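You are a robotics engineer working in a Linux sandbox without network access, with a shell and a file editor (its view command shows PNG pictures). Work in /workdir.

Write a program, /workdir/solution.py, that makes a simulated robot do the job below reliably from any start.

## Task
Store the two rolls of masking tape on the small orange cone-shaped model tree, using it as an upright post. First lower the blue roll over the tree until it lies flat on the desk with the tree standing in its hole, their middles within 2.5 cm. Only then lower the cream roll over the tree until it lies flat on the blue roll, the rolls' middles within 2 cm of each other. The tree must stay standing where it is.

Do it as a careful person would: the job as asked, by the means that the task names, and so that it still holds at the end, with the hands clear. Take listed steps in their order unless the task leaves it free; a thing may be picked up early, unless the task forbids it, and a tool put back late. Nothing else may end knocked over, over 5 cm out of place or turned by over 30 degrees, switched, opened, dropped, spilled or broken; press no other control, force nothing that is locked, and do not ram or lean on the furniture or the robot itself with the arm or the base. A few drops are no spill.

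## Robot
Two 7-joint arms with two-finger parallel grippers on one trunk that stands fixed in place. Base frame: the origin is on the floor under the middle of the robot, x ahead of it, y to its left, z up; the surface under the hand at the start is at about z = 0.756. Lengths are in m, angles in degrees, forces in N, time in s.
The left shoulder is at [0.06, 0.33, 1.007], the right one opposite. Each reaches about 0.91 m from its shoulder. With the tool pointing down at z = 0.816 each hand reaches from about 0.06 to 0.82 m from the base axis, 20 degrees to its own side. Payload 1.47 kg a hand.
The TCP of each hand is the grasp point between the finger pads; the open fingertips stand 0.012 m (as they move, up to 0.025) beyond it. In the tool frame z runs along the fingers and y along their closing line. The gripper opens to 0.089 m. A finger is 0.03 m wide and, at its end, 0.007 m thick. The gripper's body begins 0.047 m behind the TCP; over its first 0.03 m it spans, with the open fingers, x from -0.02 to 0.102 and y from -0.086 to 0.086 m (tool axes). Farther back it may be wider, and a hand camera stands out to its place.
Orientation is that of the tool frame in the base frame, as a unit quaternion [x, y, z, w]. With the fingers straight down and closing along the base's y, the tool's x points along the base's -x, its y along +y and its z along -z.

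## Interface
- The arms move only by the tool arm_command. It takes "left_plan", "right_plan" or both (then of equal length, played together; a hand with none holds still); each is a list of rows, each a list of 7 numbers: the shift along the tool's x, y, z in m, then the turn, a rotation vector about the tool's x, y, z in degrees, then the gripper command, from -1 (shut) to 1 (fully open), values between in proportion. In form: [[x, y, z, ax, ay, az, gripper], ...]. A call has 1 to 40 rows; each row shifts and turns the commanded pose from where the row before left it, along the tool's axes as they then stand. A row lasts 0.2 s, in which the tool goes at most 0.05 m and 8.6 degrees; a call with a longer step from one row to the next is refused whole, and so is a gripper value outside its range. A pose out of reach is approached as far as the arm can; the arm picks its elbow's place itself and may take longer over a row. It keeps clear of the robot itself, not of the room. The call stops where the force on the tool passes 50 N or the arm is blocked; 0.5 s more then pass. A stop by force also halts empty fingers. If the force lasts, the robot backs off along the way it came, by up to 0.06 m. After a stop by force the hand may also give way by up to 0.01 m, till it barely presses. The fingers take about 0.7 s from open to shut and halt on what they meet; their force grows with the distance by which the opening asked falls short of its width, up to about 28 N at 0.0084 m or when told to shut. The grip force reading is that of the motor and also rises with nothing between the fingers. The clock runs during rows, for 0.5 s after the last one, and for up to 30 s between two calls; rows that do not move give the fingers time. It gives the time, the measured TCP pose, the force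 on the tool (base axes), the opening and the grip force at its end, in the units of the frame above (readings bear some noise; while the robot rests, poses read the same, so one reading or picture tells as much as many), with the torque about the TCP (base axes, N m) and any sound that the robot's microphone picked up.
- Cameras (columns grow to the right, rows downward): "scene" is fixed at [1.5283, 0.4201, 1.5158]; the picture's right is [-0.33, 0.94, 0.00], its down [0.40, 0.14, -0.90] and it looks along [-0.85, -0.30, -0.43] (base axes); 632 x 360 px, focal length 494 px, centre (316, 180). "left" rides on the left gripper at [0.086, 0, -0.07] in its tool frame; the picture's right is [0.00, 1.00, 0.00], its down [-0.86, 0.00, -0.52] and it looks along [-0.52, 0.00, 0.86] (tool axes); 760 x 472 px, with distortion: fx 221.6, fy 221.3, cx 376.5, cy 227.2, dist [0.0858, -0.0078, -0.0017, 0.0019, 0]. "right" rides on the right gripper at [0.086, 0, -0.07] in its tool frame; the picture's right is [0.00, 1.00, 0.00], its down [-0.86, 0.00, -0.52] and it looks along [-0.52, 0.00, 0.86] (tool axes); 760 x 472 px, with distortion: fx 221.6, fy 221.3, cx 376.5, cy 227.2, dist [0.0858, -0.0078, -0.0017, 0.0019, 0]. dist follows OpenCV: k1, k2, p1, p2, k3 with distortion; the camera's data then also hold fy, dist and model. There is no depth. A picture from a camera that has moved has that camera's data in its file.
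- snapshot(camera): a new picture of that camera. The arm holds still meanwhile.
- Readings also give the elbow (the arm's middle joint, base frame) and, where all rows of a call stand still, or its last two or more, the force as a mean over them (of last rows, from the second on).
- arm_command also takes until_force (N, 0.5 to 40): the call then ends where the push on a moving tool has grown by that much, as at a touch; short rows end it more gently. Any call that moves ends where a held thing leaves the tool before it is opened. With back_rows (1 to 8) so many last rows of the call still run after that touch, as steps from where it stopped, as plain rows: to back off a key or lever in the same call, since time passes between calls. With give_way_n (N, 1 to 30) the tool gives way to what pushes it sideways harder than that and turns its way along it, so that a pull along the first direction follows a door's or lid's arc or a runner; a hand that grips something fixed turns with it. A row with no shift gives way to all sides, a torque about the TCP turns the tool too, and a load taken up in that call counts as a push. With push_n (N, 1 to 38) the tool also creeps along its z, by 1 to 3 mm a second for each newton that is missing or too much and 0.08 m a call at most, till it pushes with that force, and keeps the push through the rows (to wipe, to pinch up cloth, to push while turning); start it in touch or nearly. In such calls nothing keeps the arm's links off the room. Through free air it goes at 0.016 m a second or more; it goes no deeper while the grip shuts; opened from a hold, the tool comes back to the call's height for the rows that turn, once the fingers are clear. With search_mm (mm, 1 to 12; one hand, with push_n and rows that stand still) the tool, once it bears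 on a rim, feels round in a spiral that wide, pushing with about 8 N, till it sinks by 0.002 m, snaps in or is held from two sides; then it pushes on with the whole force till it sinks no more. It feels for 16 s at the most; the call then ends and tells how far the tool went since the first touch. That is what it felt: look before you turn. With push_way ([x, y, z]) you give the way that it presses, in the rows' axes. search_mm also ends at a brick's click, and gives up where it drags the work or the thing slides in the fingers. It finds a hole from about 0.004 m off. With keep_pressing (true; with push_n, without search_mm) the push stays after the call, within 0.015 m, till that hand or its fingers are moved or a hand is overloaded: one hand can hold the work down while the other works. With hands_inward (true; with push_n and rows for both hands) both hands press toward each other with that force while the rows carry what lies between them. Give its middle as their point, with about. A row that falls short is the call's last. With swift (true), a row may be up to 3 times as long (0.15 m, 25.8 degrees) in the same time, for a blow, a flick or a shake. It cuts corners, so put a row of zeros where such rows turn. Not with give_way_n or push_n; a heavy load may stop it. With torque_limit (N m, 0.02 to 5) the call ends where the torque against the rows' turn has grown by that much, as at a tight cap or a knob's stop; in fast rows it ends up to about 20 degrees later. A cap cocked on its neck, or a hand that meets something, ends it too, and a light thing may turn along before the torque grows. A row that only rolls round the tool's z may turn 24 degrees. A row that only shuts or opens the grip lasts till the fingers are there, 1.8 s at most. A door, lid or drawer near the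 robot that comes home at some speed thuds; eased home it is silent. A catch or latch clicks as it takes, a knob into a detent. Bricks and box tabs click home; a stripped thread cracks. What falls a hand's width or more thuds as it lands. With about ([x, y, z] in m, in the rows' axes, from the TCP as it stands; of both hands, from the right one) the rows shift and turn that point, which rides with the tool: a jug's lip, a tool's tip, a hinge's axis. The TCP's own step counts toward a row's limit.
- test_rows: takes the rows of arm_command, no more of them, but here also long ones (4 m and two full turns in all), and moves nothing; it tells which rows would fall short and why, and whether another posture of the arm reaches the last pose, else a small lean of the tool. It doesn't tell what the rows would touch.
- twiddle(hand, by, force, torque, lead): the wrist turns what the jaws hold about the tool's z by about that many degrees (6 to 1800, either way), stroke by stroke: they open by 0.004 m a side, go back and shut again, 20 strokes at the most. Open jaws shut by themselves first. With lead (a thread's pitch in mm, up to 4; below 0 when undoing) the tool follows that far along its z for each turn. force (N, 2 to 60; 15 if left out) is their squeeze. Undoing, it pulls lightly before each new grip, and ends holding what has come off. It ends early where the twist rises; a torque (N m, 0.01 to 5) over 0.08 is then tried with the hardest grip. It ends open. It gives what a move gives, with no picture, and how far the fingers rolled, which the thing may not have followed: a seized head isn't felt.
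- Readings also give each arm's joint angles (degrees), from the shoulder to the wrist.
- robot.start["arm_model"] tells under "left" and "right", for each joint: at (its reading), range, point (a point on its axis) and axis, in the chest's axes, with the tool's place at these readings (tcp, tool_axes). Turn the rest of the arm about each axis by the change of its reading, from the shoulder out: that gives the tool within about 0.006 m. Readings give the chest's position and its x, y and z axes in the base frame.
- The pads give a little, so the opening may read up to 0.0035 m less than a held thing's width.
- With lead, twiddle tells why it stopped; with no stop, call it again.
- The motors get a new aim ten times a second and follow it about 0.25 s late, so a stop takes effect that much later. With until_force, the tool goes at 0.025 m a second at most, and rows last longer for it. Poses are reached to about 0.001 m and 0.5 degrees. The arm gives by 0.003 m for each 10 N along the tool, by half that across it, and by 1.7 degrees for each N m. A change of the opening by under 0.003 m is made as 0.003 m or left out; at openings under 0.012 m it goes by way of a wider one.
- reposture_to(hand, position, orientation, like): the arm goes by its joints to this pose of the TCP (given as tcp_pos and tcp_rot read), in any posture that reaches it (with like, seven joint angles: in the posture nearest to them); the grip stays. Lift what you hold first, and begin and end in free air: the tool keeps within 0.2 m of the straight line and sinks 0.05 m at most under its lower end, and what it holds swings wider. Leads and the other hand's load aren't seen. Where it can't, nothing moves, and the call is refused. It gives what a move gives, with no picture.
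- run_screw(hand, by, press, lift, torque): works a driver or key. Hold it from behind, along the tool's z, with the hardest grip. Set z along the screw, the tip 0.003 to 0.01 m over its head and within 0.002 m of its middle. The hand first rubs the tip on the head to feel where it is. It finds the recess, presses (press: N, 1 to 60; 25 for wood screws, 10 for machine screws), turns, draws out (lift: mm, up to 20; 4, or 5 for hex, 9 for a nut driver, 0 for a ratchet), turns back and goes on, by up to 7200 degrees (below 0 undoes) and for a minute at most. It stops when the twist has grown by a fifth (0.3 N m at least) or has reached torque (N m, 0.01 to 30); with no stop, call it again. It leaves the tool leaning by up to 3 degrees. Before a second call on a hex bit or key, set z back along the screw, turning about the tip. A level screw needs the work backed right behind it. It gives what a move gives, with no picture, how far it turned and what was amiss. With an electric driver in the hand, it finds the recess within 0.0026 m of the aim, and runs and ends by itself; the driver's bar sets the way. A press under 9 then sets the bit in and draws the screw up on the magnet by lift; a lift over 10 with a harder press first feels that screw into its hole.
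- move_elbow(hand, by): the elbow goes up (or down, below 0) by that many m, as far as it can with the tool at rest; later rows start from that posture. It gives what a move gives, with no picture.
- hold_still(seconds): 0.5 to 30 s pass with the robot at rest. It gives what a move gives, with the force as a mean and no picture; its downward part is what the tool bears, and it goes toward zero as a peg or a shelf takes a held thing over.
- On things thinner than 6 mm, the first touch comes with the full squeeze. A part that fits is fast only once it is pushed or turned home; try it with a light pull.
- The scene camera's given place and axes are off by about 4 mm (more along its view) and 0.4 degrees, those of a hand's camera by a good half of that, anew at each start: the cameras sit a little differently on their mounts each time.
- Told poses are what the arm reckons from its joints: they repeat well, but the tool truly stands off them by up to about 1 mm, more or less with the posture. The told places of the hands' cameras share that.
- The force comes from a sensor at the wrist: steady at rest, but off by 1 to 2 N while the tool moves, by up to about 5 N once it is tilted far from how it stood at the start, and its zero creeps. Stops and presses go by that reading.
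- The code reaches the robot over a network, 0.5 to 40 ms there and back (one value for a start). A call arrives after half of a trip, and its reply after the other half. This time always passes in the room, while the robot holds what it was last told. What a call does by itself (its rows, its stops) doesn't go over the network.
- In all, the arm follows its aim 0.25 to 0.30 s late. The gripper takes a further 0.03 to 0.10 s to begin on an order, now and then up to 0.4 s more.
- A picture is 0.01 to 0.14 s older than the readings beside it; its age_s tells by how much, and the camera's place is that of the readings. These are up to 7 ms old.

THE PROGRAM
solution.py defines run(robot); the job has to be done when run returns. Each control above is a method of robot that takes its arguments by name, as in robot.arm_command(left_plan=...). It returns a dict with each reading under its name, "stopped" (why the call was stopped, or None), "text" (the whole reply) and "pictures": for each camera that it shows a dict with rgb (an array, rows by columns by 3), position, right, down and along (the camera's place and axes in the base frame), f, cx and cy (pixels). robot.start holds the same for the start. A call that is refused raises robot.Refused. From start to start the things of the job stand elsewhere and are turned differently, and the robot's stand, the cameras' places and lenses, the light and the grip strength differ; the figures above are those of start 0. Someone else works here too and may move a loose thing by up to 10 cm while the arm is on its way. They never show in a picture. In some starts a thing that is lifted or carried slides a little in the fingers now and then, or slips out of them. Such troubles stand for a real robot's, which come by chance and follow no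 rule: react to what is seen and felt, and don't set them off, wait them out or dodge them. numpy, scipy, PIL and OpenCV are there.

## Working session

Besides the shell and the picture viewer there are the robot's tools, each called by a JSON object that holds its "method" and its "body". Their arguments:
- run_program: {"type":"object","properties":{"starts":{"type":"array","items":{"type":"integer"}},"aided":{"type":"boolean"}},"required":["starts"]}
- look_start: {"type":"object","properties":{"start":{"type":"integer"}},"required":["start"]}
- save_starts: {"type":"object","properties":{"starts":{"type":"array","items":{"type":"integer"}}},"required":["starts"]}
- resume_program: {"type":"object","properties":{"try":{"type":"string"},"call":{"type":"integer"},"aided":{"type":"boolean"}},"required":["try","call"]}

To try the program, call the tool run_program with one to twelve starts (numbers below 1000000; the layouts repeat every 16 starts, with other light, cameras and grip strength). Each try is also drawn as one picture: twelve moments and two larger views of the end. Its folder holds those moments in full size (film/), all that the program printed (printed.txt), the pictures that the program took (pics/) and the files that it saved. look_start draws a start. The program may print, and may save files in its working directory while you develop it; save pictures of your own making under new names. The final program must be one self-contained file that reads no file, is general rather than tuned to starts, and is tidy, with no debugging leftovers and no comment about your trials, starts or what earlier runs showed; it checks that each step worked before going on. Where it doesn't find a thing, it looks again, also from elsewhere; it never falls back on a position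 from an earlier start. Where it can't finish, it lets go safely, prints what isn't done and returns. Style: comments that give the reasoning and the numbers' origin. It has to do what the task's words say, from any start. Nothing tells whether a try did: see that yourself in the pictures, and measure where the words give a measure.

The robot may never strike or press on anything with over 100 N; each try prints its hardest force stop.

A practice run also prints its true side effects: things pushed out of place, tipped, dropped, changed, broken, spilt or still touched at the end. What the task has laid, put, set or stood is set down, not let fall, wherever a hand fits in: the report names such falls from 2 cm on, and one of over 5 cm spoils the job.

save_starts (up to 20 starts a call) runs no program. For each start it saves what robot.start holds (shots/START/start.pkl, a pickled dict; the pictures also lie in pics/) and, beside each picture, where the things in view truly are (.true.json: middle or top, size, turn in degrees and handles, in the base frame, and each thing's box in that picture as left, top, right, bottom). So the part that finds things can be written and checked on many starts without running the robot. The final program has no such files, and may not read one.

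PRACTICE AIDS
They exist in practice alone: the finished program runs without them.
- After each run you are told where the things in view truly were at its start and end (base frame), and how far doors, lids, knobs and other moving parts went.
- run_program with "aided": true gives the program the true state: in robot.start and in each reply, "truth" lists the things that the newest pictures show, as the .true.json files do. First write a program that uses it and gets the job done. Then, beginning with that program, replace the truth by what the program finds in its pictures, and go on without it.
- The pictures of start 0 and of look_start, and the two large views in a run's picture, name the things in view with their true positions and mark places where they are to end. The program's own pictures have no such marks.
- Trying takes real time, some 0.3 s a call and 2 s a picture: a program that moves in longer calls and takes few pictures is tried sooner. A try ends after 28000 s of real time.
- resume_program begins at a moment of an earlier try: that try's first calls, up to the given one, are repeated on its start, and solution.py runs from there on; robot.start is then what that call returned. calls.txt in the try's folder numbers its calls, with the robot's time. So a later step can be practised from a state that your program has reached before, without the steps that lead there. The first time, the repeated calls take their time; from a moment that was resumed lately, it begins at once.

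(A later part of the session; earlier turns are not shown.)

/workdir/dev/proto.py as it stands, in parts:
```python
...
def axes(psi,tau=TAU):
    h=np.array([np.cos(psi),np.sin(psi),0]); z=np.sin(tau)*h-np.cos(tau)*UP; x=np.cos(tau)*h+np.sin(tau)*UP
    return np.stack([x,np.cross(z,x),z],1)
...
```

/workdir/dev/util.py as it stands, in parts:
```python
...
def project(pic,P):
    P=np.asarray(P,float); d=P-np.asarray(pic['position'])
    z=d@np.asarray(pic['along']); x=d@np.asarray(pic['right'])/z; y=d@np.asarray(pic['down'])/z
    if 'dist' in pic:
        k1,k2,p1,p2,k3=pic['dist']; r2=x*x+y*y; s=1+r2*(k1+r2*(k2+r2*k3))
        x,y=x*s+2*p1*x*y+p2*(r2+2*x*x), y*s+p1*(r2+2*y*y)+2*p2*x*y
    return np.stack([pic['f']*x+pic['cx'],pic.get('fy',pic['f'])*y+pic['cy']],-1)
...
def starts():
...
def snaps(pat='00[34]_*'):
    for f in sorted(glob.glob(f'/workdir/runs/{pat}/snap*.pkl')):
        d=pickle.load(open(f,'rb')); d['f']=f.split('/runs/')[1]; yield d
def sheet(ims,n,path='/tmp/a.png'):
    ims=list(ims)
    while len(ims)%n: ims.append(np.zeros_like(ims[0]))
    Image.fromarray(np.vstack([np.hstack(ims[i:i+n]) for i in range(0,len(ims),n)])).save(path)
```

```bash
cd /workdir/dev; cat > m.py <<'EOF'
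from util import *
from scipy.spatial.transform import Rotation as Rot
sel=[d for d in snaps('004_start18') if d['tag'] in('park','hover','lifted')][:4]
ims=[]
def hulls(g):
    pad=[(x,g+y,z) for x in(-.016,.016) for y,z in((-.002,.026),(.008,.026),(.015,.008),(.02,-.015),(-.002,-.015))]
    link=[(x,y,z) for x in(-.016,.016) for y,z in((g-.002,-.010),(g+.02,-.008),(g+.055,-.036),(0.075,-.05),(0.02,-.05))]
    return np.array(pad),np.array(link)
for d in (sel[0],sel[2],sel[3]):
    h=d['cam']; p=np.array(d['r'][h+'_tcp_pos']); R=Rot.from_quat(d['r'][h+'_tcp_rot']).as_matrix(); g=d['r'][h+'_opening']/2
    im=cv2.resize(d['pic']['rgb'],None,fx=2,fy=2,interpolation=cv2.INTER_CUBIC)
    for H in hulls(g):
        for s in(1,-1):
            q=project(d['pic'],p+(H*[1,s,1])@R.T)
            cv2.polylines(im,[cv2.convexHull((q*2).astype(np.int32))],True,(0,255,0),1)
    ims.append(im[400:])
sheet(ims,1)
EOF
python m.py
```

```text
(no output)
```

View /tmp/a.png

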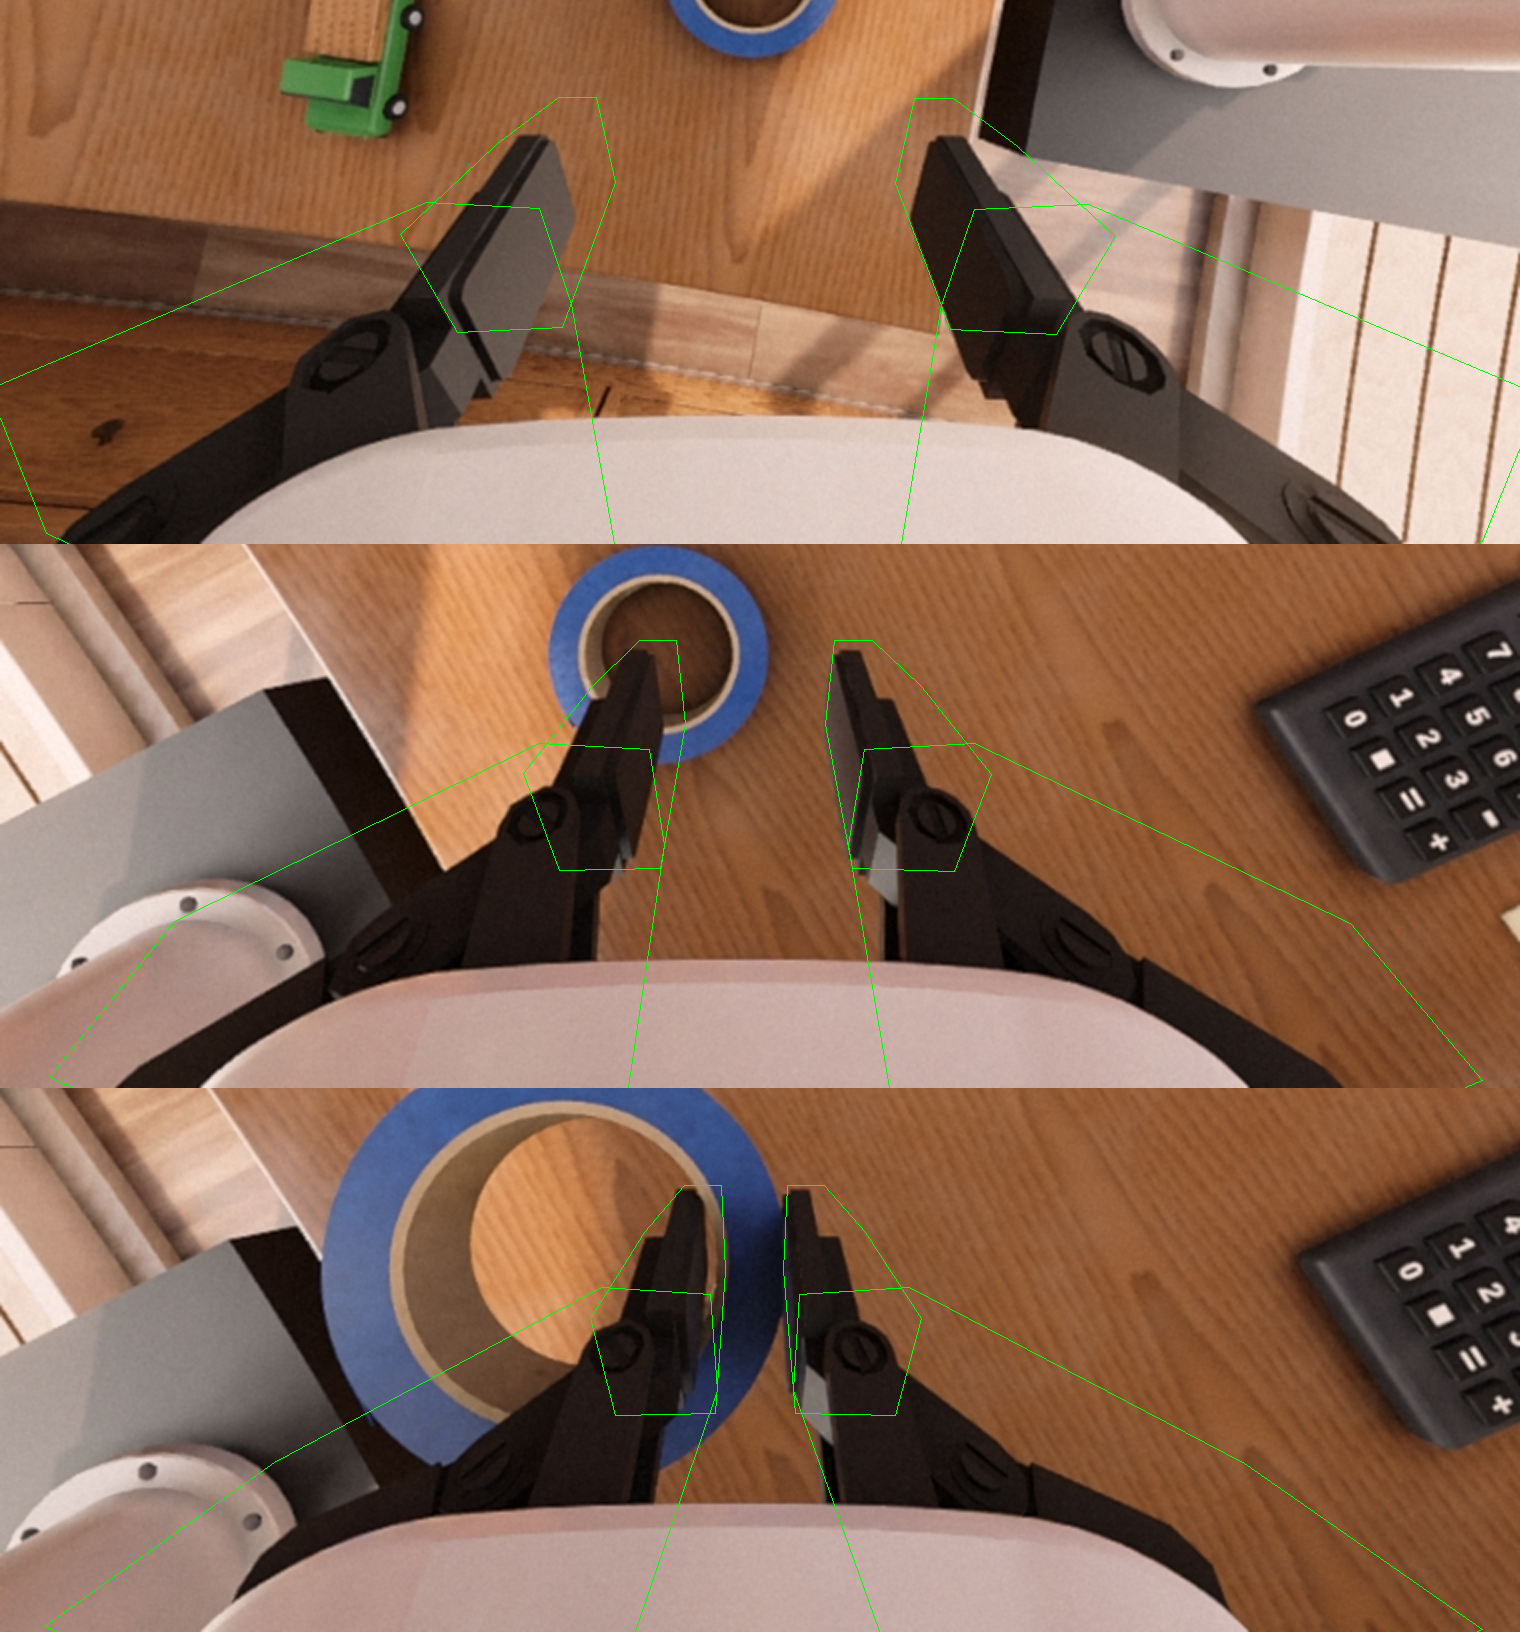

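```bash
cd /workdir/dev; cat > percep.py <<'EOF'
from collections import namedtuple

import cv2
import numpy as np
from scipy.ndimage import map_coordinates
from scipy.optimize import least_squares
from scipy.spatial.transform import Rotation

UP = np.array([0.0, 0.0, 1.0])
DESK = 0.756
OUTER, CORE, BORE, THICK = 0.056, 0.041, 0.038, 0.025
WORK_AREA = ((0.16, 0.80), (-0.62, 0.62))
COOLNESS = {"blue": (0.08, 1.0), "cream": (-0.15, 0.08)}
TREE_SKIRT = (0.017, 0.0187)
TREE_FLANK = np.array([(0.021, 0.0167), (0.036, 0.0141), (0.041, 0.012), (0.054, 0.0102), (0.060, 0.0083),
                       (0.067, 0.0061), (0.074, 0.0039)])
TREE_TOP = 0.08

Roll = namedtuple("Roll", "centre normal")


def unit(v):
    return v / np.linalg.norm(v, axis=-1, keepdims=True)


def level(angle):
    """Horizontal unit vector(s) at a bearing."""
    return np.stack([np.cos(angle), np.sin(angle), np.zeros_like(angle)], -1)


def flat_roll(spot, layer=0):
    return Roll(np.array([spot[0], spot[1], DESK + (layer + 0.5) * THICK]), UP)


def spokes(roll, count):
    first = unit(np.cross([0.0, 1.0, 0.0], roll.normal))
    return level(np.arange(count) * 2 * np.pi / count) @ [first, np.cross(roll.normal, first), roll.normal]


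def grid(xs, ys, step):
    x, y = np.meshgrid(np.arange(xs[0], xs[1] + step / 2, step), np.arange(ys[0], ys[1] + step / 2, step))
    return np.stack([x.ravel(), y.ravel(), np.full(x.size, DESK)], -1)


def around(spot, reach, step):
    return grid((spot[0] - reach, spot[0] + reach), (spot[1] - reach, spot[1] + reach), step)


def peaks(spots, scores, least, apart, most):
    found, scores = [], scores.copy()
    while len(found) < most and scores.max() > least:
        best = scores.argmax()
        found.append((spots[best], scores[best]))
        scores[np.linalg.norm(spots - spots[best], axis=1) < apart] = -np.inf
    return found


class View:
    def __init__(self, picture, tcp, axes, opening):
        self.picture = picture
        self.eye = np.array(picture["position"])
        self.axes = np.array([picture[key] for key in ("right", "down", "along")])
        rgb = cv2.GaussianBlur(picture["rgb"].astype(np.float32), (0, 0), 0.6)
        own = np.zeros(rgb.shape[:2], np.uint8)
        own[int(0.84 * len(own)):] = 1
        gap = opening / 2
        pad = ((-0.002, 0.026), (0.008, 0.026), (0.014, 0.008), (0.019, -0.02), (-0.002, -0.02))
        link = ((-0.002, -0.016), (0.018, -0.016), (0.05, -0.04), (0.0, -0.05))
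        for part in (pad, link):
            for side in (1, -1):
                corners = np.array([(x, side * (gap + y), z) for x in (-0.015, 0.015) for y, z in part])
                cv2.fillConvexPoly(own, cv2.convexHull(self.pixels(tcp + corners @ axes.T).astype(np.int32)), 1)
        rgb[own > 0] = np.nan
        self.red, self.green, self.blue = np.moveaxis(rgb, -1, 0)
        self.coolness = (self.blue - self.red) / (rgb.sum(-1) + 15)

    def pixels(self, points):
        x, y, z = np.moveaxis((points - self.eye) @ self.axes.T, -1, 0)
        z = np.maximum(z, 1e-3)
        x, y = x / z, y / z
        k1, k2, p1, p2, k3 = self.picture["dist"]
        rr = np.minimum(x * x + y * y, 4.0)
        stretch = 1 + rr * (k1 + rr * (k2 + rr * k3))
        u = x * stretch + 2 * p1 * x * y + p2 * (rr + 2 * x * x)
        v = y * stretch + 2 * p2 * x * y + p1 * (rr + 2 * y * y)
        return np.stack([self.picture["f"] * u + self.picture["cx"], self.picture["fy"] * v + self.picture["cy"]], -1)

    def sample(self, points, *layers):
        where = np.moveaxis(self.pixels(points), -1, 0)[::-1]
        return [map_coordinates(layer, where, order=1, cval=np.nan) for layer in layers]

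    def hidden_by(self, roll, points, margin=0.002):
        rays = points - self.eye
        hidden = np.zeros(points.shape[:-1], bool)
        for height in np.linspace(-0.5, 0.5, 4) * THICK:
            middle = roll.centre + height * roll.normal
            share = ((middle - self.eye) @ roll.normal) / (rays @ roll.normal)
            radius = np.linalg.norm(self.eye + share[..., None] * rays - middle, axis=-1)
            hidden |= (share < 1) & (radius > BORE - margin) & (radius < OUTER + margin)
        return hidden


def roll_scores(view, colour, spots, layer=0):
    out = level(np.arange(16) * np.pi / 8)
    top = spots[:, None] + (layer + 1) * THICK * UP

    def coolness(radius, depth=0.0):
        return view.sample(top + radius * out - depth * UP, view.coolness)[0]

    tape = coolness((OUTER + CORE) / 2)
    beside = np.fmin(coolness(OUTER + 0.008), coolness(OUTER + 0.008, THICK))
    hole = np.fmin(coolness(BORE - 0.008), coolness(BORE - 0.008, THICK))
    low, high = COOLNESS[colour]
    votes = np.clip(np.minimum(tape - beside, tape - hole) / 0.1, 0, 1) * ((tape > low) & (tape < high))
    seen = np.isfinite(votes).sum(1)
    return np.nansum(votes, 1) / np.maximum(seen, 12)


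def roll_edges(view, colour, roll):
    out = spokes(roll, 72)
    facing = np.sum(out * unit(roll.centre + OUTER * out - view.eye), -1) < 0
    ray = roll.centre + BORE * out - view.eye
    slant = np.sum(out * ray, -1) / -(ray @ roll.normal)
    inner = np.where((colour == "cream") & (slant < 0.1), BORE, CORE)
    radius = np.concatenate([np.full(72, OUTER), inner, np.full(72, BORE)])
    height = np.concatenate([np.where(facing, -0.5, 0.5), np.full(72, 0.5), np.full(72, -0.5)]) * THICK
    bottom = roll.centre + BORE * out - THICK / 2 * roll.normal
    used = np.concatenate([np.ones(144, bool), (slant > 0.2) & ~view.hidden_by(roll, bottom - 0.004 * out, 0.0)])
    return radius, height, used


def edge_points(roll, radius, height):
    out = np.tile(spokes(roll, 72), (3, 1))
    return roll.centre + radius[:, None] * out + height[:, None] * roll.normal, out


def fit_roll(view, colour, guess, free=True):
    def posed(p):
        return Roll(guess.centre + p[:3], unit(guess.normal + [p[3] / OUTER, p[4] / OUTER, 0.0]))

    stiffness = np.array([0.0, 0.0, 1.0, 1.0, 1.0]) * (0.1 if free else 100.0)
    p = np.zeros(5)
    for reach in (0.009, 0.007, 0.005, 0.003, 0.003):
        radius, height, used = roll_edges(view, colour, posed(p))
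        points, out = edge_points(posed(p), radius, height)
        offsets = np.arange(-reach - 0.001, reach + 0.00125, 0.0005)
        profile = view.sample(points[:, None] + offsets[:, None] * out[:, None], view.coolness)[0]
        steps = profile[:, 4:] - profile[:, :-4]
        steps[:72] = np.abs(steps[:72])
        used &= np.isfinite(steps).all(1)
        sharp = used & (np.nan_to_num(steps).max(1) > 0.025)
        if sharp.sum() < 30:
            return guess, 0.0, 0
        found = points + offsets[2:-2][np.nan_to_num(steps).argmax(1), None] * out
        rays = unit(found - view.eye)[sharp]

        def misses(p):
            roll = posed(p)
            middle = roll.centre + height[sharp, None] * roll.normal
            depth = ((middle - view.eye) @ roll.normal) / (rays @ roll.normal)
            miss = np.linalg.norm(view.eye + depth[:, None] * rays - middle, axis=-1) - radius[sharp]
            return np.concatenate([miss, stiffness * p])

        result = least_squares(misses, p, loss="cauchy", f_scale=reach / 4, x_scale=0.001)
        p = result.x
    return posed(p), np.sum(np.abs(result.fun[:-5]) < 0.0013) / used.sum(), used.sum()


def tree_scores(view, spots, rolls=()):
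    away = spots - view.eye
    distance = np.hypot(away[:, 0], away[:, 1])[:, None] + 1e-6
    bearing = np.arctan2(away[:, 1], away[:, 0])[:, None]
    skirt_z, skirt_r = TREE_SKIRT
    tip_shift = distance * (TREE_TOP + 0.008 - skirt_z) / (view.eye[2] - DESK - TREE_TOP)
    graze = np.arccos(np.minimum(skirt_r / tip_shift, 1))
    count = len(TREE_FLANK)
    angle = np.hstack([np.pi + np.linspace(-1, 1, 10) * (np.pi - graze), np.repeat(graze, count, 1), -np.repeat(graze, count, 1)])
    z, radius = np.vstack([[TREE_SKIRT] * 10, TREE_FLANK, TREE_FLANK]).T
    weight = np.where(np.arange(len(z)) < 10, 1.0, np.sin(graze) ** 2)
    out = level(bearing + angle)
    edge = spots[:, None] + z[:, None] * UP + radius[:, None] * out
    step = np.clip(1.5 * np.linalg.norm(away, axis=1) / view.picture["f"], 0.002, 0.004)[:, None, None]
    red, green, blue = view.sample(edge - step * out, view.red, view.green, view.blue)
    red_out, blue_out = view.sample(edge + step * out, view.red, view.blue)
    brighter = red - red_out
    warmer = brighter - (blue - blue_out)
    votes = np.tanh(np.maximum(brighter, warmer) / (0.07 * (red + red_out) + 2))
    votes = np.where((red > 1.1 * green) & (green > blue) | np.isnan(votes), votes, np.minimum(votes, 0))
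    for roll in rolls:
        votes[view.hidden_by(roll, edge)] = np.nan
    seen = np.sum(weight * np.isfinite(votes), 1)
    total = weight.sum(1)
    return np.nansum(weight * votes, 1) / np.maximum(seen, 1e-6), seen / total
EOF
cat >> util.py <<'EOF'
from scipy.spatial.transform import Rotation as Rot
def mkview(V,pic,r,h):
    return V(pic,np.array(r[h+'_tcp_pos']),Rot.from_quat(r[h+'_tcp_rot']).as_matrix(),r[h+'_opening'])
EOF
cat > t1.py <<'EOF'
from util import *
from percep import *
import time
G=grid(*WORK_AREA,0.006)
for s,d,K in starts():
    vs=[mkview(View,d['pictures'][h],d,h) for h in('left','right')]
    line=f'{s}'
    for c in('blue','cream'):
        t=time.time()
        sc=np.max([roll_scores(v,c,G) for v in vs],0); T=np.array(K[c]['centre'])
        dd=np.linalg.norm((G-T)[:,:2],axis=1)
        i=np.where(dd<0.02,sc,-1).argmax(); j=np.where(dd>0.04,sc,-1).argmax()
        line+=f' | {c} true {sc[i]:.2f} e{dd[i]*1000:.0f} false {sc[j]:.2f} {G[j,:2].round(2)}'+('  <<<' if sc[j]>sc[i]-0.1 else '')
    print(line,round(time.time()-t,2))
EOF
python t1.py
```

```text
0 | blue true 1.00 e4 false 0.50 [0.8  0.56] | cream true 1.00 e3 false 0.66 [ 0.6  -0.41] 0.36
1 | blue true 1.00 e7 false 0.49 [0.79 0.59] | cream true 1.00 e8 false 0.66 [ 0.59 -0.4 ] 0.45
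2 | blue true 1.00 e11 false 0.31 [0.28 0.33] | cream true 1.00 e11 false 0.51 [ 0.8  -0.54] 0.45
3 | blue true 1.00 e10 false 0.31 [0.42 0.17] | cream true 1.00 e6 false 0.63 [ 0.65 -0.4 ] 0.48
4 | blue true 1.00 e3 false 0.42 [0.8 0.6] | cream true 1.00 e10 false 0.60 [ 0.59 -0.47] 0.48
5 | blue true 1.00 e9 false 0.31 [ 0.49 -0.07] | cream true 0.93 e5 false 0.66 [ 0.64 -0.4 ] 0.35
6 | blue true 1.00 e7 false 0.31 [0.43 0.29] | cream true 1.00 e4 false 0.58 [0.23 0.32] 0.36
7 | blue true 1.00 e5 false 0.31 [0.47 0.26] | cream true 1.00 e1 false 0.51 [ 0.58 -0.41] 0.47
8 | blue true 1.00 e10 false 0.44 [0.76 0.57] | cream true 1.00 e10 false 0.70 [ 0.57 -0.41] 0.49
9 | blue true 1.00 e7 false 0.58 [0.78 0.56] | cream true 0.75 e13 false 0.58 [0.78 0.52] 0.49
10 | blue true 1.00 e11 false 0.38 [0.8  0.59] | cream true 1.00 e4 false 0.52 [0.68 0.57] 0.51
11 | blue true 1.00 e19 false 0.33 [ 0.28 -0.09] | cream true 1.00 e12 false 0.50 [0.69 0.01] 0.36
12 | blue true 1.00 e11 false 0.31 [0.44 0.33] | cream true 1.00 e10 false 0.49 [0.66 0.41] 0.36
13 | blue true 1.00 e11 false 0.33 [0.24 0.24] | cream true 1.00 e9 false 0.58 [ 0.58 -0.45] 0.49
14 | blue true 1.00 e9 false 0.31 [0.41 0.14] | cream true 1.00 e5 false 0.61 [ 0.66 -0.45] 0.5
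15 | blue true 1.00 e4 false 0.42 [0.44 0.42] | cream true 1.00 e4 false 0.49 [0.71 0.12] 0.46
32 | blue true 1.00 e9 false 0.38 [0.31 0.29] | cream true 1.00 e3 false 0.61 [ 0.59 -0.4 ] 0.4
33 | blue true 1.00 e10 false 0.33 [0.23 0.15] | cream true 1.00 e4 false 0.50 [0.6  0.52] 0.39
34 | blue true 1.00 e7 false 0.33 [0.29 0.33] | cream true 1.00 e2 false 0.53 [ 0.8  -0.51] 0.38
35 | blue true 1.00 e10 false 0.50 [0.8  0.56] | cream true 1.00 e1 false 0.60 [ 0.63 -0.4 ] 0.4
36 | blue true 1.00 e10 false 0.42 [0.79 0.6 ] | cream true 1.00 e12 false 0.50 [0.61 0.46] 0.55
37 | blue true 0.99 e11 false 0.33 [0.52 0.  ] | cream true 0.98 e4 false 0.58 [0.71 0.21] 0.46
38 | blue true 1.00 e11 false 0.31 [0.39 0.3 ] | cream true 1.00 e9 false 0.63 [0.71 0.42] 0.38
39 | blue true 1.00 e12 false 0.31 [0.44 0.25] | cream true 1.00 e5 false 0.51 [0.8 0.6] 0.36
40 | blue true 1.00 e6 false 0.33 [0.34 0.33] | cream true 1.00 e10 false 0.69 [ 0.54 -0.41] 0.37
41 | blue true 1.00 e7 false 0.44 [0.78 0.62] | cream true 0.90 e5 false 0.76 [ 0.54 -0.41] 0.36
42 | blue true 1.00 e12 false 0.42 [0.79 0.6 ] | cream true 1.00 e4 false 0.54 [0.8  0.54] 0.49
43 | blue true 1.00 e2 false 0.35 [ 0.32 -0.12] | cream true 1.00 e9 false 0.52 [0.74 0.01] 0.46
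44 | blue true 1.00 e5 false 0.34 [0.43 0.34] | cream true 1.00 e10 false 0.75 [ 0.62 -0.42] 0.4
45 | blue true 1.00 e7 false 0.44 [0.8 0.6] | cream true 1.00 e3 false 0.67 [ 0.6  -0.46] 0.37
46 | blue true 1.00 e9 false 0.31 [0.38 0.15] | cream true 1.00 e11 false 0.62 [ 0.65 -0.46] 0.38
47 | blue true 1.00 e12 false 0.31 [0.46 0.39] | cream true 1.00 e4 false 0.55 [0.2  0.34] 0.43
48 | blue true 1.00 e4 false 0.50 [0.8  0.59] | cream true 1.00 e8 false 0.50 [0.8  0.53] 0.44
49 | blue true 1.00 e6 false 0.33 [0.25 0.12] | cream true 1.00 e2 false 0.81 [ 0.59 -0.39] 0.43
50 | blue true 1.00 e7 false 0.26 [0.31 0.3 ] | cream true 1.00 e7 false 0.52 [ 0.8  -0.53] 0.39
51 | blue true 1.00 e14 false 0.31 [0.42 0.16] | cream true 1.00 e9 false 0.79 [ 0.63 -0.4 ] 0.38
52 | blue true 1.00 e6 false 0.44 [0.42 0.33] | cream true 1.00 e4 false 0.50 [0.66 0.39] 0.35
53 | blue true 1.00 e13 false 0.31 [ 0.49 -0.06] | cream true 0.97 e4 false 0.67 [ 0.63 -0.41] 0.43
54 | blue true 1.00 e9 false 0.31 [0.43 0.29] | cream true 1.00 e4 false 0.64 [0.71 0.41] 0.41
55 | blue true 1.00 e5 false 0.31 [0.44 0.26] | cream true 1.00 e5 false 0.58 [0.47 0.  ] 0.49
56 | blue true 1.00 e13 false 0.38 [0.79 0.62] | cream true 0.92 e10 false 0.56 [ 0.8  -0.58] 0.46
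57 | blue true 1.00 e7 false 0.50 [0.8  0.59] | cream true 0.83 e11 false 0.55 [ 0.8  -0.57] 0.38
58 | blue true 1.00 e11 false 0.31 [0.45 0.23] | cream true 1.00 e9 false 0.61 [ 0.57 -0.41] 0.36
59 | blue true 1.00 e7 false 0.58 [ 0.36 -0.08] | cream true 1.00 e9 false 0.55 [0.7  0.01] 0.49
60 | blue true 1.00 e14 false 0.33 [0.45 0.38] | cream true 1.00 e6 false 0.49 [0.66 0.41] 0.49
61 | blue true 1.00 e12 false 0.51 [0.32 0.26] | cream true 1.00 e9 false 0.58 [ 0.58 -0.46] 0.51
62 | blue true 1.00 e15 false 0.42 [0.41 0.19] | cream true 1.00 e9 false 0.75 [ 0.64 -0.46] 0.35
63 | blue true 1.00 e12 false 0.33 [ 0.8  -0.13] | cream true 1.00 e4 false 0.51 [0.8  0.61] 0.39
64 | blue true 1.00 e4 false 0.37 [0.35 0.28] | cream true 1.00 e3 false 0.65 [ 0.59 -0.4 ] 0.33
65 | blue true 1.00 e4 false 0.33 [0.25 0.12] | cream true 1.00 e4 false 0.61 [ 0.6  -0.41] 0.47
66 | blue true 1.00 e7 false 0.33 [ 0.75 -0.09] | cream true 1.00 e8 false 0.49 [ 0.53 -0.37] 0.46
67 | blue true 1.00 e11 false 0.31 [0.42 0.16] | cream true 1.00 e9 false 0.55 [0.71 0.42] 0.46
68 | blue true 1.00 e11 false 0.53 [0.42 0.33] | cream true 1.00 e4 false 0.51 [ 0.74 -0.07] 0.41
69 | blue true 1.00 e9 false 0.33 [0.8  0.58] | cream true 0.99 e4 false 0.60 [ 0.66 -0.41] 0.36
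70 | blue true 1.00 e9 false 0.33 [0.35 0.35] | cream true 1.00 e9 false 0.60 [0.71 0.41] 0.33
71 | blue true 1.00 e14 false 0.33 [ 0.79 -0.13] | cream true 1.00 e12 false 0.47 [0.66 0.46] 0.39
72 | blue true 1.00 e6 false 0.38 [0.8  0.62] | cream true 1.00 e7 false 0.68 [ 0.54 -0.4 ] 0.36
73 | blue true 1.00 e13 false 0.25 [0.39 0.26] | cream true 0.67 e7 false 0.59 [ 0.8  -0.57]  <<< 0.4
74 | blue true 1.00 e6 false 0.42 [0.78 0.62] | cream true 1.00 e4 false 0.51 [0.8  0.54] 0.43
75 | blue true 1.00 e8 false 0.33 [ 0.8  -0.18] | cream true 1.00 e4 false 0.57 [ 0.73 -0.06] 0.36
76 | blue true 1.00 e11 false 0.33 [0.38 0.41] | cream true 1.00 e10 false 0.57 [ 0.8  -0.21] 0.33
77 | blue true 1.00 e11 false 0.33 [0.8  0.48] | cream true 1.00 e9 false 0.61 [ 0.59 -0.46] 0.38
78 | blue true 1.00 e4 false 0.33 [0.33 0.24] | cream true 1.00 e1 false 0.62 [ 0.66 -0.46] 0.35
79 | blue true 1.00 e9 false 0.48 [0.49 0.44] | cream true 1.00 e10 false 0.56 [0.46 0.02] 0.37
80 | blue true 1.00 e9 false 0.33 [0.28 0.34] | cream true 1.00 e8 false 0.70 [ 0.59 -0.4 ] 0.4
81 | blue true 1.00 e10 false 0.33 [0.23 0.14] | cream true 1.00 e4 false 0.76 [ 0.59 -0.4 ] 0.35
82 | blue true 1.00 e7 false 0.33 [ 0.76 -0.11] | cream true 1.00 e8 false 0.51 [ 0.8  -0.52] 0.35
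83 | blue true 1.00 e6 false 0.31 [0.43 0.17] | cream true 0.98 e6 false 0.56 [0.72 0.43] 0.33
84 | blue true 1.00 e6 false 0.31 [0.43 0.29] | cream true 1.00 e4 false 0.50 [0.67 0.4 ] 0.31
85 | blue true 1.00 e9 false 0.33 [ 0.6  -0.09] | cream true 0.96 e10 false 0.66 [ 0.63 -0.41] 0.32
86 | blue true 1.00 e11 false 0.33 [0.35 0.35] | cream true 1.00 e9 false 0.56 [ 0.66 -0.41] 0.34
87 | blue true 1.00 e14 false 0.31 [0.47 0.24] | cream true 1.00 e18 false 0.50 [0.67 0.46] 0.32
88 | blue true 1.00 e10 false 0.33 [ 0.76 -0.15] | cream true 1.00 e6 false 0.55 [ 0.8  -0.58] 0.39
89 | blue true 1.00 e7 false 0.38 [0.78 0.62] | cream true 0.58 e5 false 0.67 [ 0.54 -0.4 ]  <<< 0.34
90 | blue true 1.00 e12 false 0.44 [0.8  0.57] | cream true 1.00 e4 false 0.53 [0.67 0.56] 0.36
91 | blue true 0.92 e14 false 0.33 [ 0.29 -0.1 ] | cream true 1.00 e4 false 0.59 [ 0.73 -0.07] 0.36
```

```bash
cd /workdir/dev; python - <<'EOF'
s=open('percep.py').read()
old=s[s.index('def peaks('):s.index('class View')]
new='''def peaks(spots, scores, least, most):
    found, scores = [], scores.copy()
    while len(found) < most and scores.max() > least:
        best = scores.argmax()
        near = np.linalg.norm(spots - spots[best], axis=1) < 0.04
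        found.append((spots[near & (scores > 0.96 * scores[best])].mean(0), scores[best]))
        scores[near] = 0
    return found


'''
open('percep.py','w').write(s.replace(old,new))
EOF
cat > t2.py <<'EOF'
from util import *
from percep import *
import time,collections
rng=np.random.default_rng(0)
res=collections.defaultdict(list)
for d in snaps():
    if d['cam']=='scene' or d['tag'] in('park',): continue
    c=d['cur']; T=np.array(d['K'][c]['centre']); v=mkview(View,d['pic'],d['r'],d['cam'])
    held=d['tag'] in('lifted','beside','over','lower','near','down')
    if held and d['r'][d['cam']+'_opening']<0.01: continue
    if d['tag']=='moved': continue
    g=Roll(T+rng.uniform(-1,1,3)*[.006,.006,.004],UP)
    t=time.time(); r,q,n=fit_roll(v,c,g)
    e=(r.centre-T)*1000; tilt=np.degrees(np.arccos(r.normal[2]))
    res[(c,d['tag'])].append((np.hypot(*e[:2]),abs(e[2]),abs(tilt-d['K'][c]['tilt']),q,n,time.time()-t))
    if q<0.7 or np.linalg.norm(e)>7: print(d['f'],c,e.round(1),round(tilt,1),d['K'][c]['tilt'],round(q,2),n)
np.set_printoptions(suppress=True,linewidth=200,precision=2)
for k,v in res.items():
    v=np.array(v); print(k,len(v),'med',np.median(v,0),'max',v.max(0)[:3],'min',v.min(0)[3:5])
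EOF
python t2.py
```

```text
003_start0/snap02_left_hover.pkl blue [1.  1.6 8.1] 1.3 0 1.0 130
003_start0/snap14_left_after.pkl blue [ 0.9 -1.7  9.7] 2.9 0 1.0 133
003_start0/snap22_right_lower.pkl cream [-1.7  0.1  2.6] 0.5 0 0.68 104
003_start0/snap27_right_after.pkl cream [-2.2  0.7  6.7] 4.0 0 0.81 130
003_start0/snap28_left_end.pkl cream [-0.7  5.5 -0. ] 0.0 0 0.0 0
003_start0/snap29_right_end.pkl cream [-0.9  1.4  4. ] 0.0 0 0.0 0
003_start11/snap23_right_over.pkl cream [ 0.8  2.  -3.1] 8.0 1 0.46 109
003_start11/snap24_right_lower.pkl cream [ 2.1  0.9 -3.2] 11.1 0 0.5 109
003_start11/snap25_right_lower.pkl cream [ 6.9 -0.7  4.5] 6.6 0 0.49 115
003_start11/snap26_right_near.pkl cream [ 4.8  2.6 -1.4] 15.7 0 0.5 108
003_start11/snap27_right_down.pkl cream [ 2.6  0.7 -4.1] 12.2 0 0.56 111
003_start11/snap29_right_open.pkl cream [ 0.4  1.1 -4.2] 6.5 0 0.56 117
003_start11/snap30_right_after.pkl cream [-0.   2.9 -1. ] 12.2 0 0.49 131
003_start11/snap31_left_end.pkl cream [-5.3 -1.4 -0.6] 0.0 0 0.0 0
003_start11/snap32_right_end.pkl cream [-3.   1.   1.1] 3.5 0 0.64 177
003_start7/snap14_left_after.pkl blue [1.  1.1 6.8] 3.2 0 0.98 134
003_start7/snap15_left_hover.pkl cream [1.4 0.7 8.3] 7.3 0 0.65 131
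003_start7/snap21_left_lower.pkl cream [-0.1  0.4  2.2] 2.1 1 0.7 106
003_start7/snap22_left_lower.pkl cream [  6.  -21.1  26.1] 21.3 1 0.5 94
003_start7/snap23_left_near.pkl cream [-0.6  0.6  2.5] 3.1 1 0.63 107
003_start7/snap24_left_down.pkl cream [-0.6  0.7  2.9] 2.0 1 0.69 106
003_start7/snap26_left_open.pkl cream [-0.4  0.7  3.3] 1.5 0 0.7 106
003_start7/snap27_left_after.pkl cream [-0.3  1.2  9.4] 7.0 0 0.61 131
003_start7/snap28_left_end.pkl cream [-0.8  9.9 15.3] 4.7 0 0.67 79
003_start7/snap29_right_end.pkl cream [-3.8  5.6  2.4] 0.0 0 0.0 0
004_start17/snap13_right_hover.pkl cream [ 2.1  0.5 13.6] 7.2 0 0.72 129
004_start17/snap14_right_low.pkl cream [ 1. -0.  8.] 2.6 0 0.87 135
004_start17/snap15_right_bottom.pkl cream [0.7 0.5 7. ] 0.7 0 0.93 131
004_start17/snap19_right_lower.pkl cream [ 0.5 -0.3  6.1] 1.8 0 0.68 105
004_start17/snap20_right_near.pkl cream [ 0.6 -0.9  5.6] 4.4 0 0.7 105
004_start17/snap22_right_after.pkl cream [ 0.6 -0.2  3.1] 10.8 0 0.64 129
004_start17/snap23_right_check.pkl cream [-0.2  1.5  9.8] 9.6 0 0.6 180
004_start18/snap24_left_low.pkl cream [ -0.3   2.7 -22.8] 11.6 0 0.48 130
004_start18/snap27_left_beside.pkl cream [-0.2  3.3  0.2] 5.8 5 0.59 111
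004_start18/snap29_left_lower.pkl cream [0.1 3.2 0.8] 8.0 4 0.52 110
004_start18/snap30_left_near.pkl cream [-1.3  3.1 -0.6] 4.3 4 0.66 114
004_start18/snap31_left_down.pkl cream [-1.1  3.2 -0.8] 5.7 4 0.64 112
004_start18/snap32_left_after.pkl cream [-1.4  3.2  4.3] 4.3 0 0.64 132
004_start19/snap04_left_bottom.pkl blue [-1.2 -3.6  3.5] 0.0 0 0.0 0
004_start19/snap23_right_lower.pkl cream [-12.5 -15.5  26.5] 18.8 6 0.53 90
004_start19/snap25_right_down.pkl cream [-1.1 -3.1  2.5] 6.4 6 0.69 106
004_start19/snap26_right_after.pkl cream [-1.7 -1.8 10.1] 10.1 0 0.67 130
004_start19/snap27_right_check.pkl cream [-2.1 -0.7  5.7] 10.4 0 0.63 179
004_start20/snap19_right_lower.pkl cream [-9.8 -9.2 21.6] 13.3 0 0.54 95
004_start22/snap19_left_lower.pkl cream [-3.9 -6.7 13.1] 12.5 0 0.58 95
004_start22/snap20_left_near.pkl cream [ 1.  -0.5 -1.6] 1.4 1 0.65 106
004_start22/snap22_left_after.pkl cream [ 0.8 -0.1  5.1] 10.9 0 0.63 132
004_start22/snap23_left_check.pkl cream [0.3 0.  1.9] 5.5 0 0.64 178
004_start24/snap02_left_hover.pkl blue [4.1 4.6 5.9] 0.9 0 0.98 132
004_start24/snap08_left_hover.pkl blue [ 1.  -4.2  8.2] 2.0 0 0.99 132
004_start24/snap09_left_low.pkl blue [ 0.2 -4.8  5.6] 0.3 0 1.0 138
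004_start24/snap10_left_bottom.pkl blue [-0.2 -5.3  4.6] 0.5 0 1.0 135
004_start24/snap17_left_after.pkl blue [ 5.7 -1.2  7.5] 1.9 0 0.99 138
004_start24/snap18_left_check.pkl blue [3.3 0.5 7.3] 1.9 0 1.0 176
004_start24/snap19_left_hover.pkl cream [ 4.3 -3.8  7. ] 5.6 0 0.8 135
004_start24/snap25_left_lower.pkl cream [ 4.5 -1.8  1.9] 2.4 1 0.64 109
004_start24/snap26_left_near.pkl cream [ 4.2 -2.5  2.3] 2.6 1 0.69 112
004_start24/snap28_left_after.pkl cream [ 5.1 -1.4  8.1] 5.7 0 0.67 132
004_start25/snap08_left_lower.pkl blue [1.1 0.5 3.9] 22.1 0 0.61 109
004_start25/snap13_right_hover.pkl cream [-0.9 -4.6  9.5] 5.1 0 0.72 132
004_start25/snap14_right_low.pkl cream [-1.8 -4.2  6.9] 1.4 0 0.78 137
004_start25/snap16_right_lifted.pkl cream [-0.9 -5.   3.3] 3.7 1 0.54 111
004_start25/snap19_right_lower.pkl cream [ 3.4 -3.1  5.4] 1.6 1 0.75 109
004_start25/snap20_right_near.pkl cream [ 3.9 -2.1  5.2] 3.0 1 0.67 110
004_start25/snap21_right_down.pkl cream [ -0.3   6.2 -10.3] 25.9 1 0.34 111
004_start25/snap22_right_after.pkl cream [ 3.7 -2.5  9.9] 4.1 0 0.8 133
004_start25/snap23_right_check.pkl cream [ 2.8 -3.1  7.4] 1.6 0 0.84 179
004_start26/snap16_left_after.pkl blue [1.2 1.7 7.4] 2.1 0 0.99 133
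004_start26/snap17_left_check.pkl blue [-0.2  2.7  8. ] 1.9 0 1.0 176
004_start26/snap30_right_near.pkl cream [ 1.7 -2.2 -5.5] 4.9 1 0.69 106
004_start26/snap32_right_after.pkl cream [ 0.7 -2.3 -5.8] 10.3 0 0.59 131
004_start28/snap23_left_near.pkl cream [-1.2 -3.7 10.9] 14.6 1 0.57 101
004_start29/snap02_left_hover.pkl blue [-1.3  2.8  7.3] 1.2 0 0.99 130
004_start29/snap11_left_after.pkl blue [3.5 1.4 8.6] 2.5 0 0.99 138
004_start29/snap12_left_check.pkl blue [2.  3.  7.6] 2.0 0 0.99 176
004_start29/snap20_right_near.pkl cream [ 1.7 -5.5 -0.6] 10.3 7 0.69 112
004_start29/snap21_right_down.pkl cream [ 1.9 -5.9 -0.1] 10.3 6 0.68 111
004_start29/snap22_right_after.pkl cream [ 2.  -4.8  6. ] 6.8 0 0.62 136
004_start29/snap23_right_check.pkl cream [ 1.9 -3.   2.2] 7.0 0 0.68 179
004_start30/snap03_left_low.pkl blue [-1.9  7.  -0.8] 1.9 0 1.0 79
004_start30/snap16_right_hover.pkl cream [-0.5 -0.7  5.8] 9.2 0 0.69 127
004_start30/snap22_right_lower.pkl cream [-8.9 -9.1 17.9] 14.7 0 0.59 100
004_start30/snap23_right_near.pkl cream [ 0.1 -1.4 -2.2] 0.7 0 0.64 106
004_start30/snap25_right_after.pkl cream [-0.6  0.3  9.4] 14.3 0 0.59 128
004_start30/snap26_right_check.pkl cream [-0.9  0.8  1.3] 10.6 0 0.51 179
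('blue', 'hover') 23 med [  2.77   4.79   2.     0.99 129.     0.03] max [6.14 8.21 4.25] min [  0.97 126.  ]
('blue', 'low') 23 med [  2.4    2.6    0.84   1.   136.     0.02] max [7.26 5.76 1.87] min [ 0.97 79.  ]
('blue', 'bottom') 20 med [  2.36   2.54   0.42   1.   133.5    0.02] max [5.3  5.1  0.99] min [0. 0.]
('blue', 'shut') 3 med [  1.56   3.32   0.48   1.   108.     0.02] max [3.5  4.14 0.81] min [  0.98 108.  ]
('blue', 'lifted') 16 med [  2.57   2.64   0.47   0.97 110.     0.02] max [4.38 5.42 2.87] min [  0.79 106.  ]
('blue', 'over') 14 med [  2.62   1.6    0.63   0.95 112.     0.02] max [4.58 5.42 2.27] min [  0.79 108.  ]
('blue', 'lower') 17 med [  2.14   2.62   0.94   0.92 112.     0.02] max [ 4.44  5.02 22.1 ] min [  0.61 107.  ]
('blue', 'near') 14 med [  2.4    2.43   0.46   0.87 111.5    0.02] max [4.1  5.47 1.44] min [  0.81 107.  ]
('blue', 'down') 14 med [  2.27   1.96   0.74   0.82 111.     0.02] max [4.71 5.5  1.57] min [  0.77 106.  ]
('blue', 'open') 3 med [  1.56   3.43   0.92   0.85 120.     0.03] max [3.51 6.13 1.26] min [  0.82 117.  ]
('blue', 'after') 14 med [  2.66   5.27   1.97   0.99 133.5    0.03] max [5.86 9.69 3.22] min [  0.93 131.  ]
('cream', 'hover') 17 med [  2.57   4.9    4.22   0.84 129.     0.03] max [ 5.76 13.63  9.2 ] min [  0.65 127.  ]
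('cream', 'low') 17 med [  2.29   3.37   1.4    0.88 136.     0.03] max [ 4.9  22.81 11.55] min [  0.48 130.  ]
('cream', 'bottom') 17 med [  2.46   2.43   0.59   0.92 133.     0.02] max [4.71 7.01 1.22] min [  0.74 130.  ]
('cream', 'shut') 3 med [  1.5    2.83   0.64   0.93 108.     0.02] max [2.5  3.11 0.71] min [  0.91 104.  ]
('cream', 'lifted') 14 med [  1.94   2.4    0.62   0.85 107.     0.03] max [5.12 6.53 2.7 ] min [  0.54 104.  ]
('cream', 'over') 14 med [  2.26   2.59   0.83   0.8  109.     0.03] max [4.58 6.45 6.95] min [  0.46 103.  ]
('cream', 'lower') 17 med [  4.6    4.54   1.84   0.64 106.     0.03] max [21.95 26.48 20.28] min [ 0.49 90.  ]
('cream', 'near') 14 med [  2.83   2.38   2.09   0.68 106.     0.03] max [ 5.78 10.94 15.73] min [  0.5 101. ]
('cream', 'down') 14 med [  2.32   2.57   1.06   0.72 106.5    0.03] max [ 6.23 10.28 24.9 ] min [  0.34 102.  ]
('cream', 'open') 3 med [  1.16   3.3    1.46   0.7  106.     0.03] max [1.47 4.18 6.54] min [  0.56 106.  ]
('cream', 'after') 14 med [  2.47   5.86   6.92   0.64 131.     0.03] max [ 5.31 10.08 14.27] min [  0.49 128.  ]
('cream', 'end') 6 med [5.49 1.74 0.   0.   0.   0.  ] max [ 9.95 15.34  4.69] min [0. 0.]
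('blue', 'beside') 11 med [  2.37   1.57   0.71   0.96 111.     0.02] max [5.26 5.75 3.47] min [  0.83 107.  ]
('blue', 'check') 11 med [  1.83   4.64   2.01   0.99 176.     0.03] max [3.78 7.98 3.55] min [  0.93 175.  ]
('cream', 'beside') 11 med [  2.33   2.25   0.79   0.85 108.     0.03] max [4.96 6.45 2.49] min [  0.59 104.  ]
('cream', 'check') 11 med [  2.24   3.2    4.78   0.72 179.     0.04] max [ 4.16  9.76 10.65] min [  0.51 178.  ]
```

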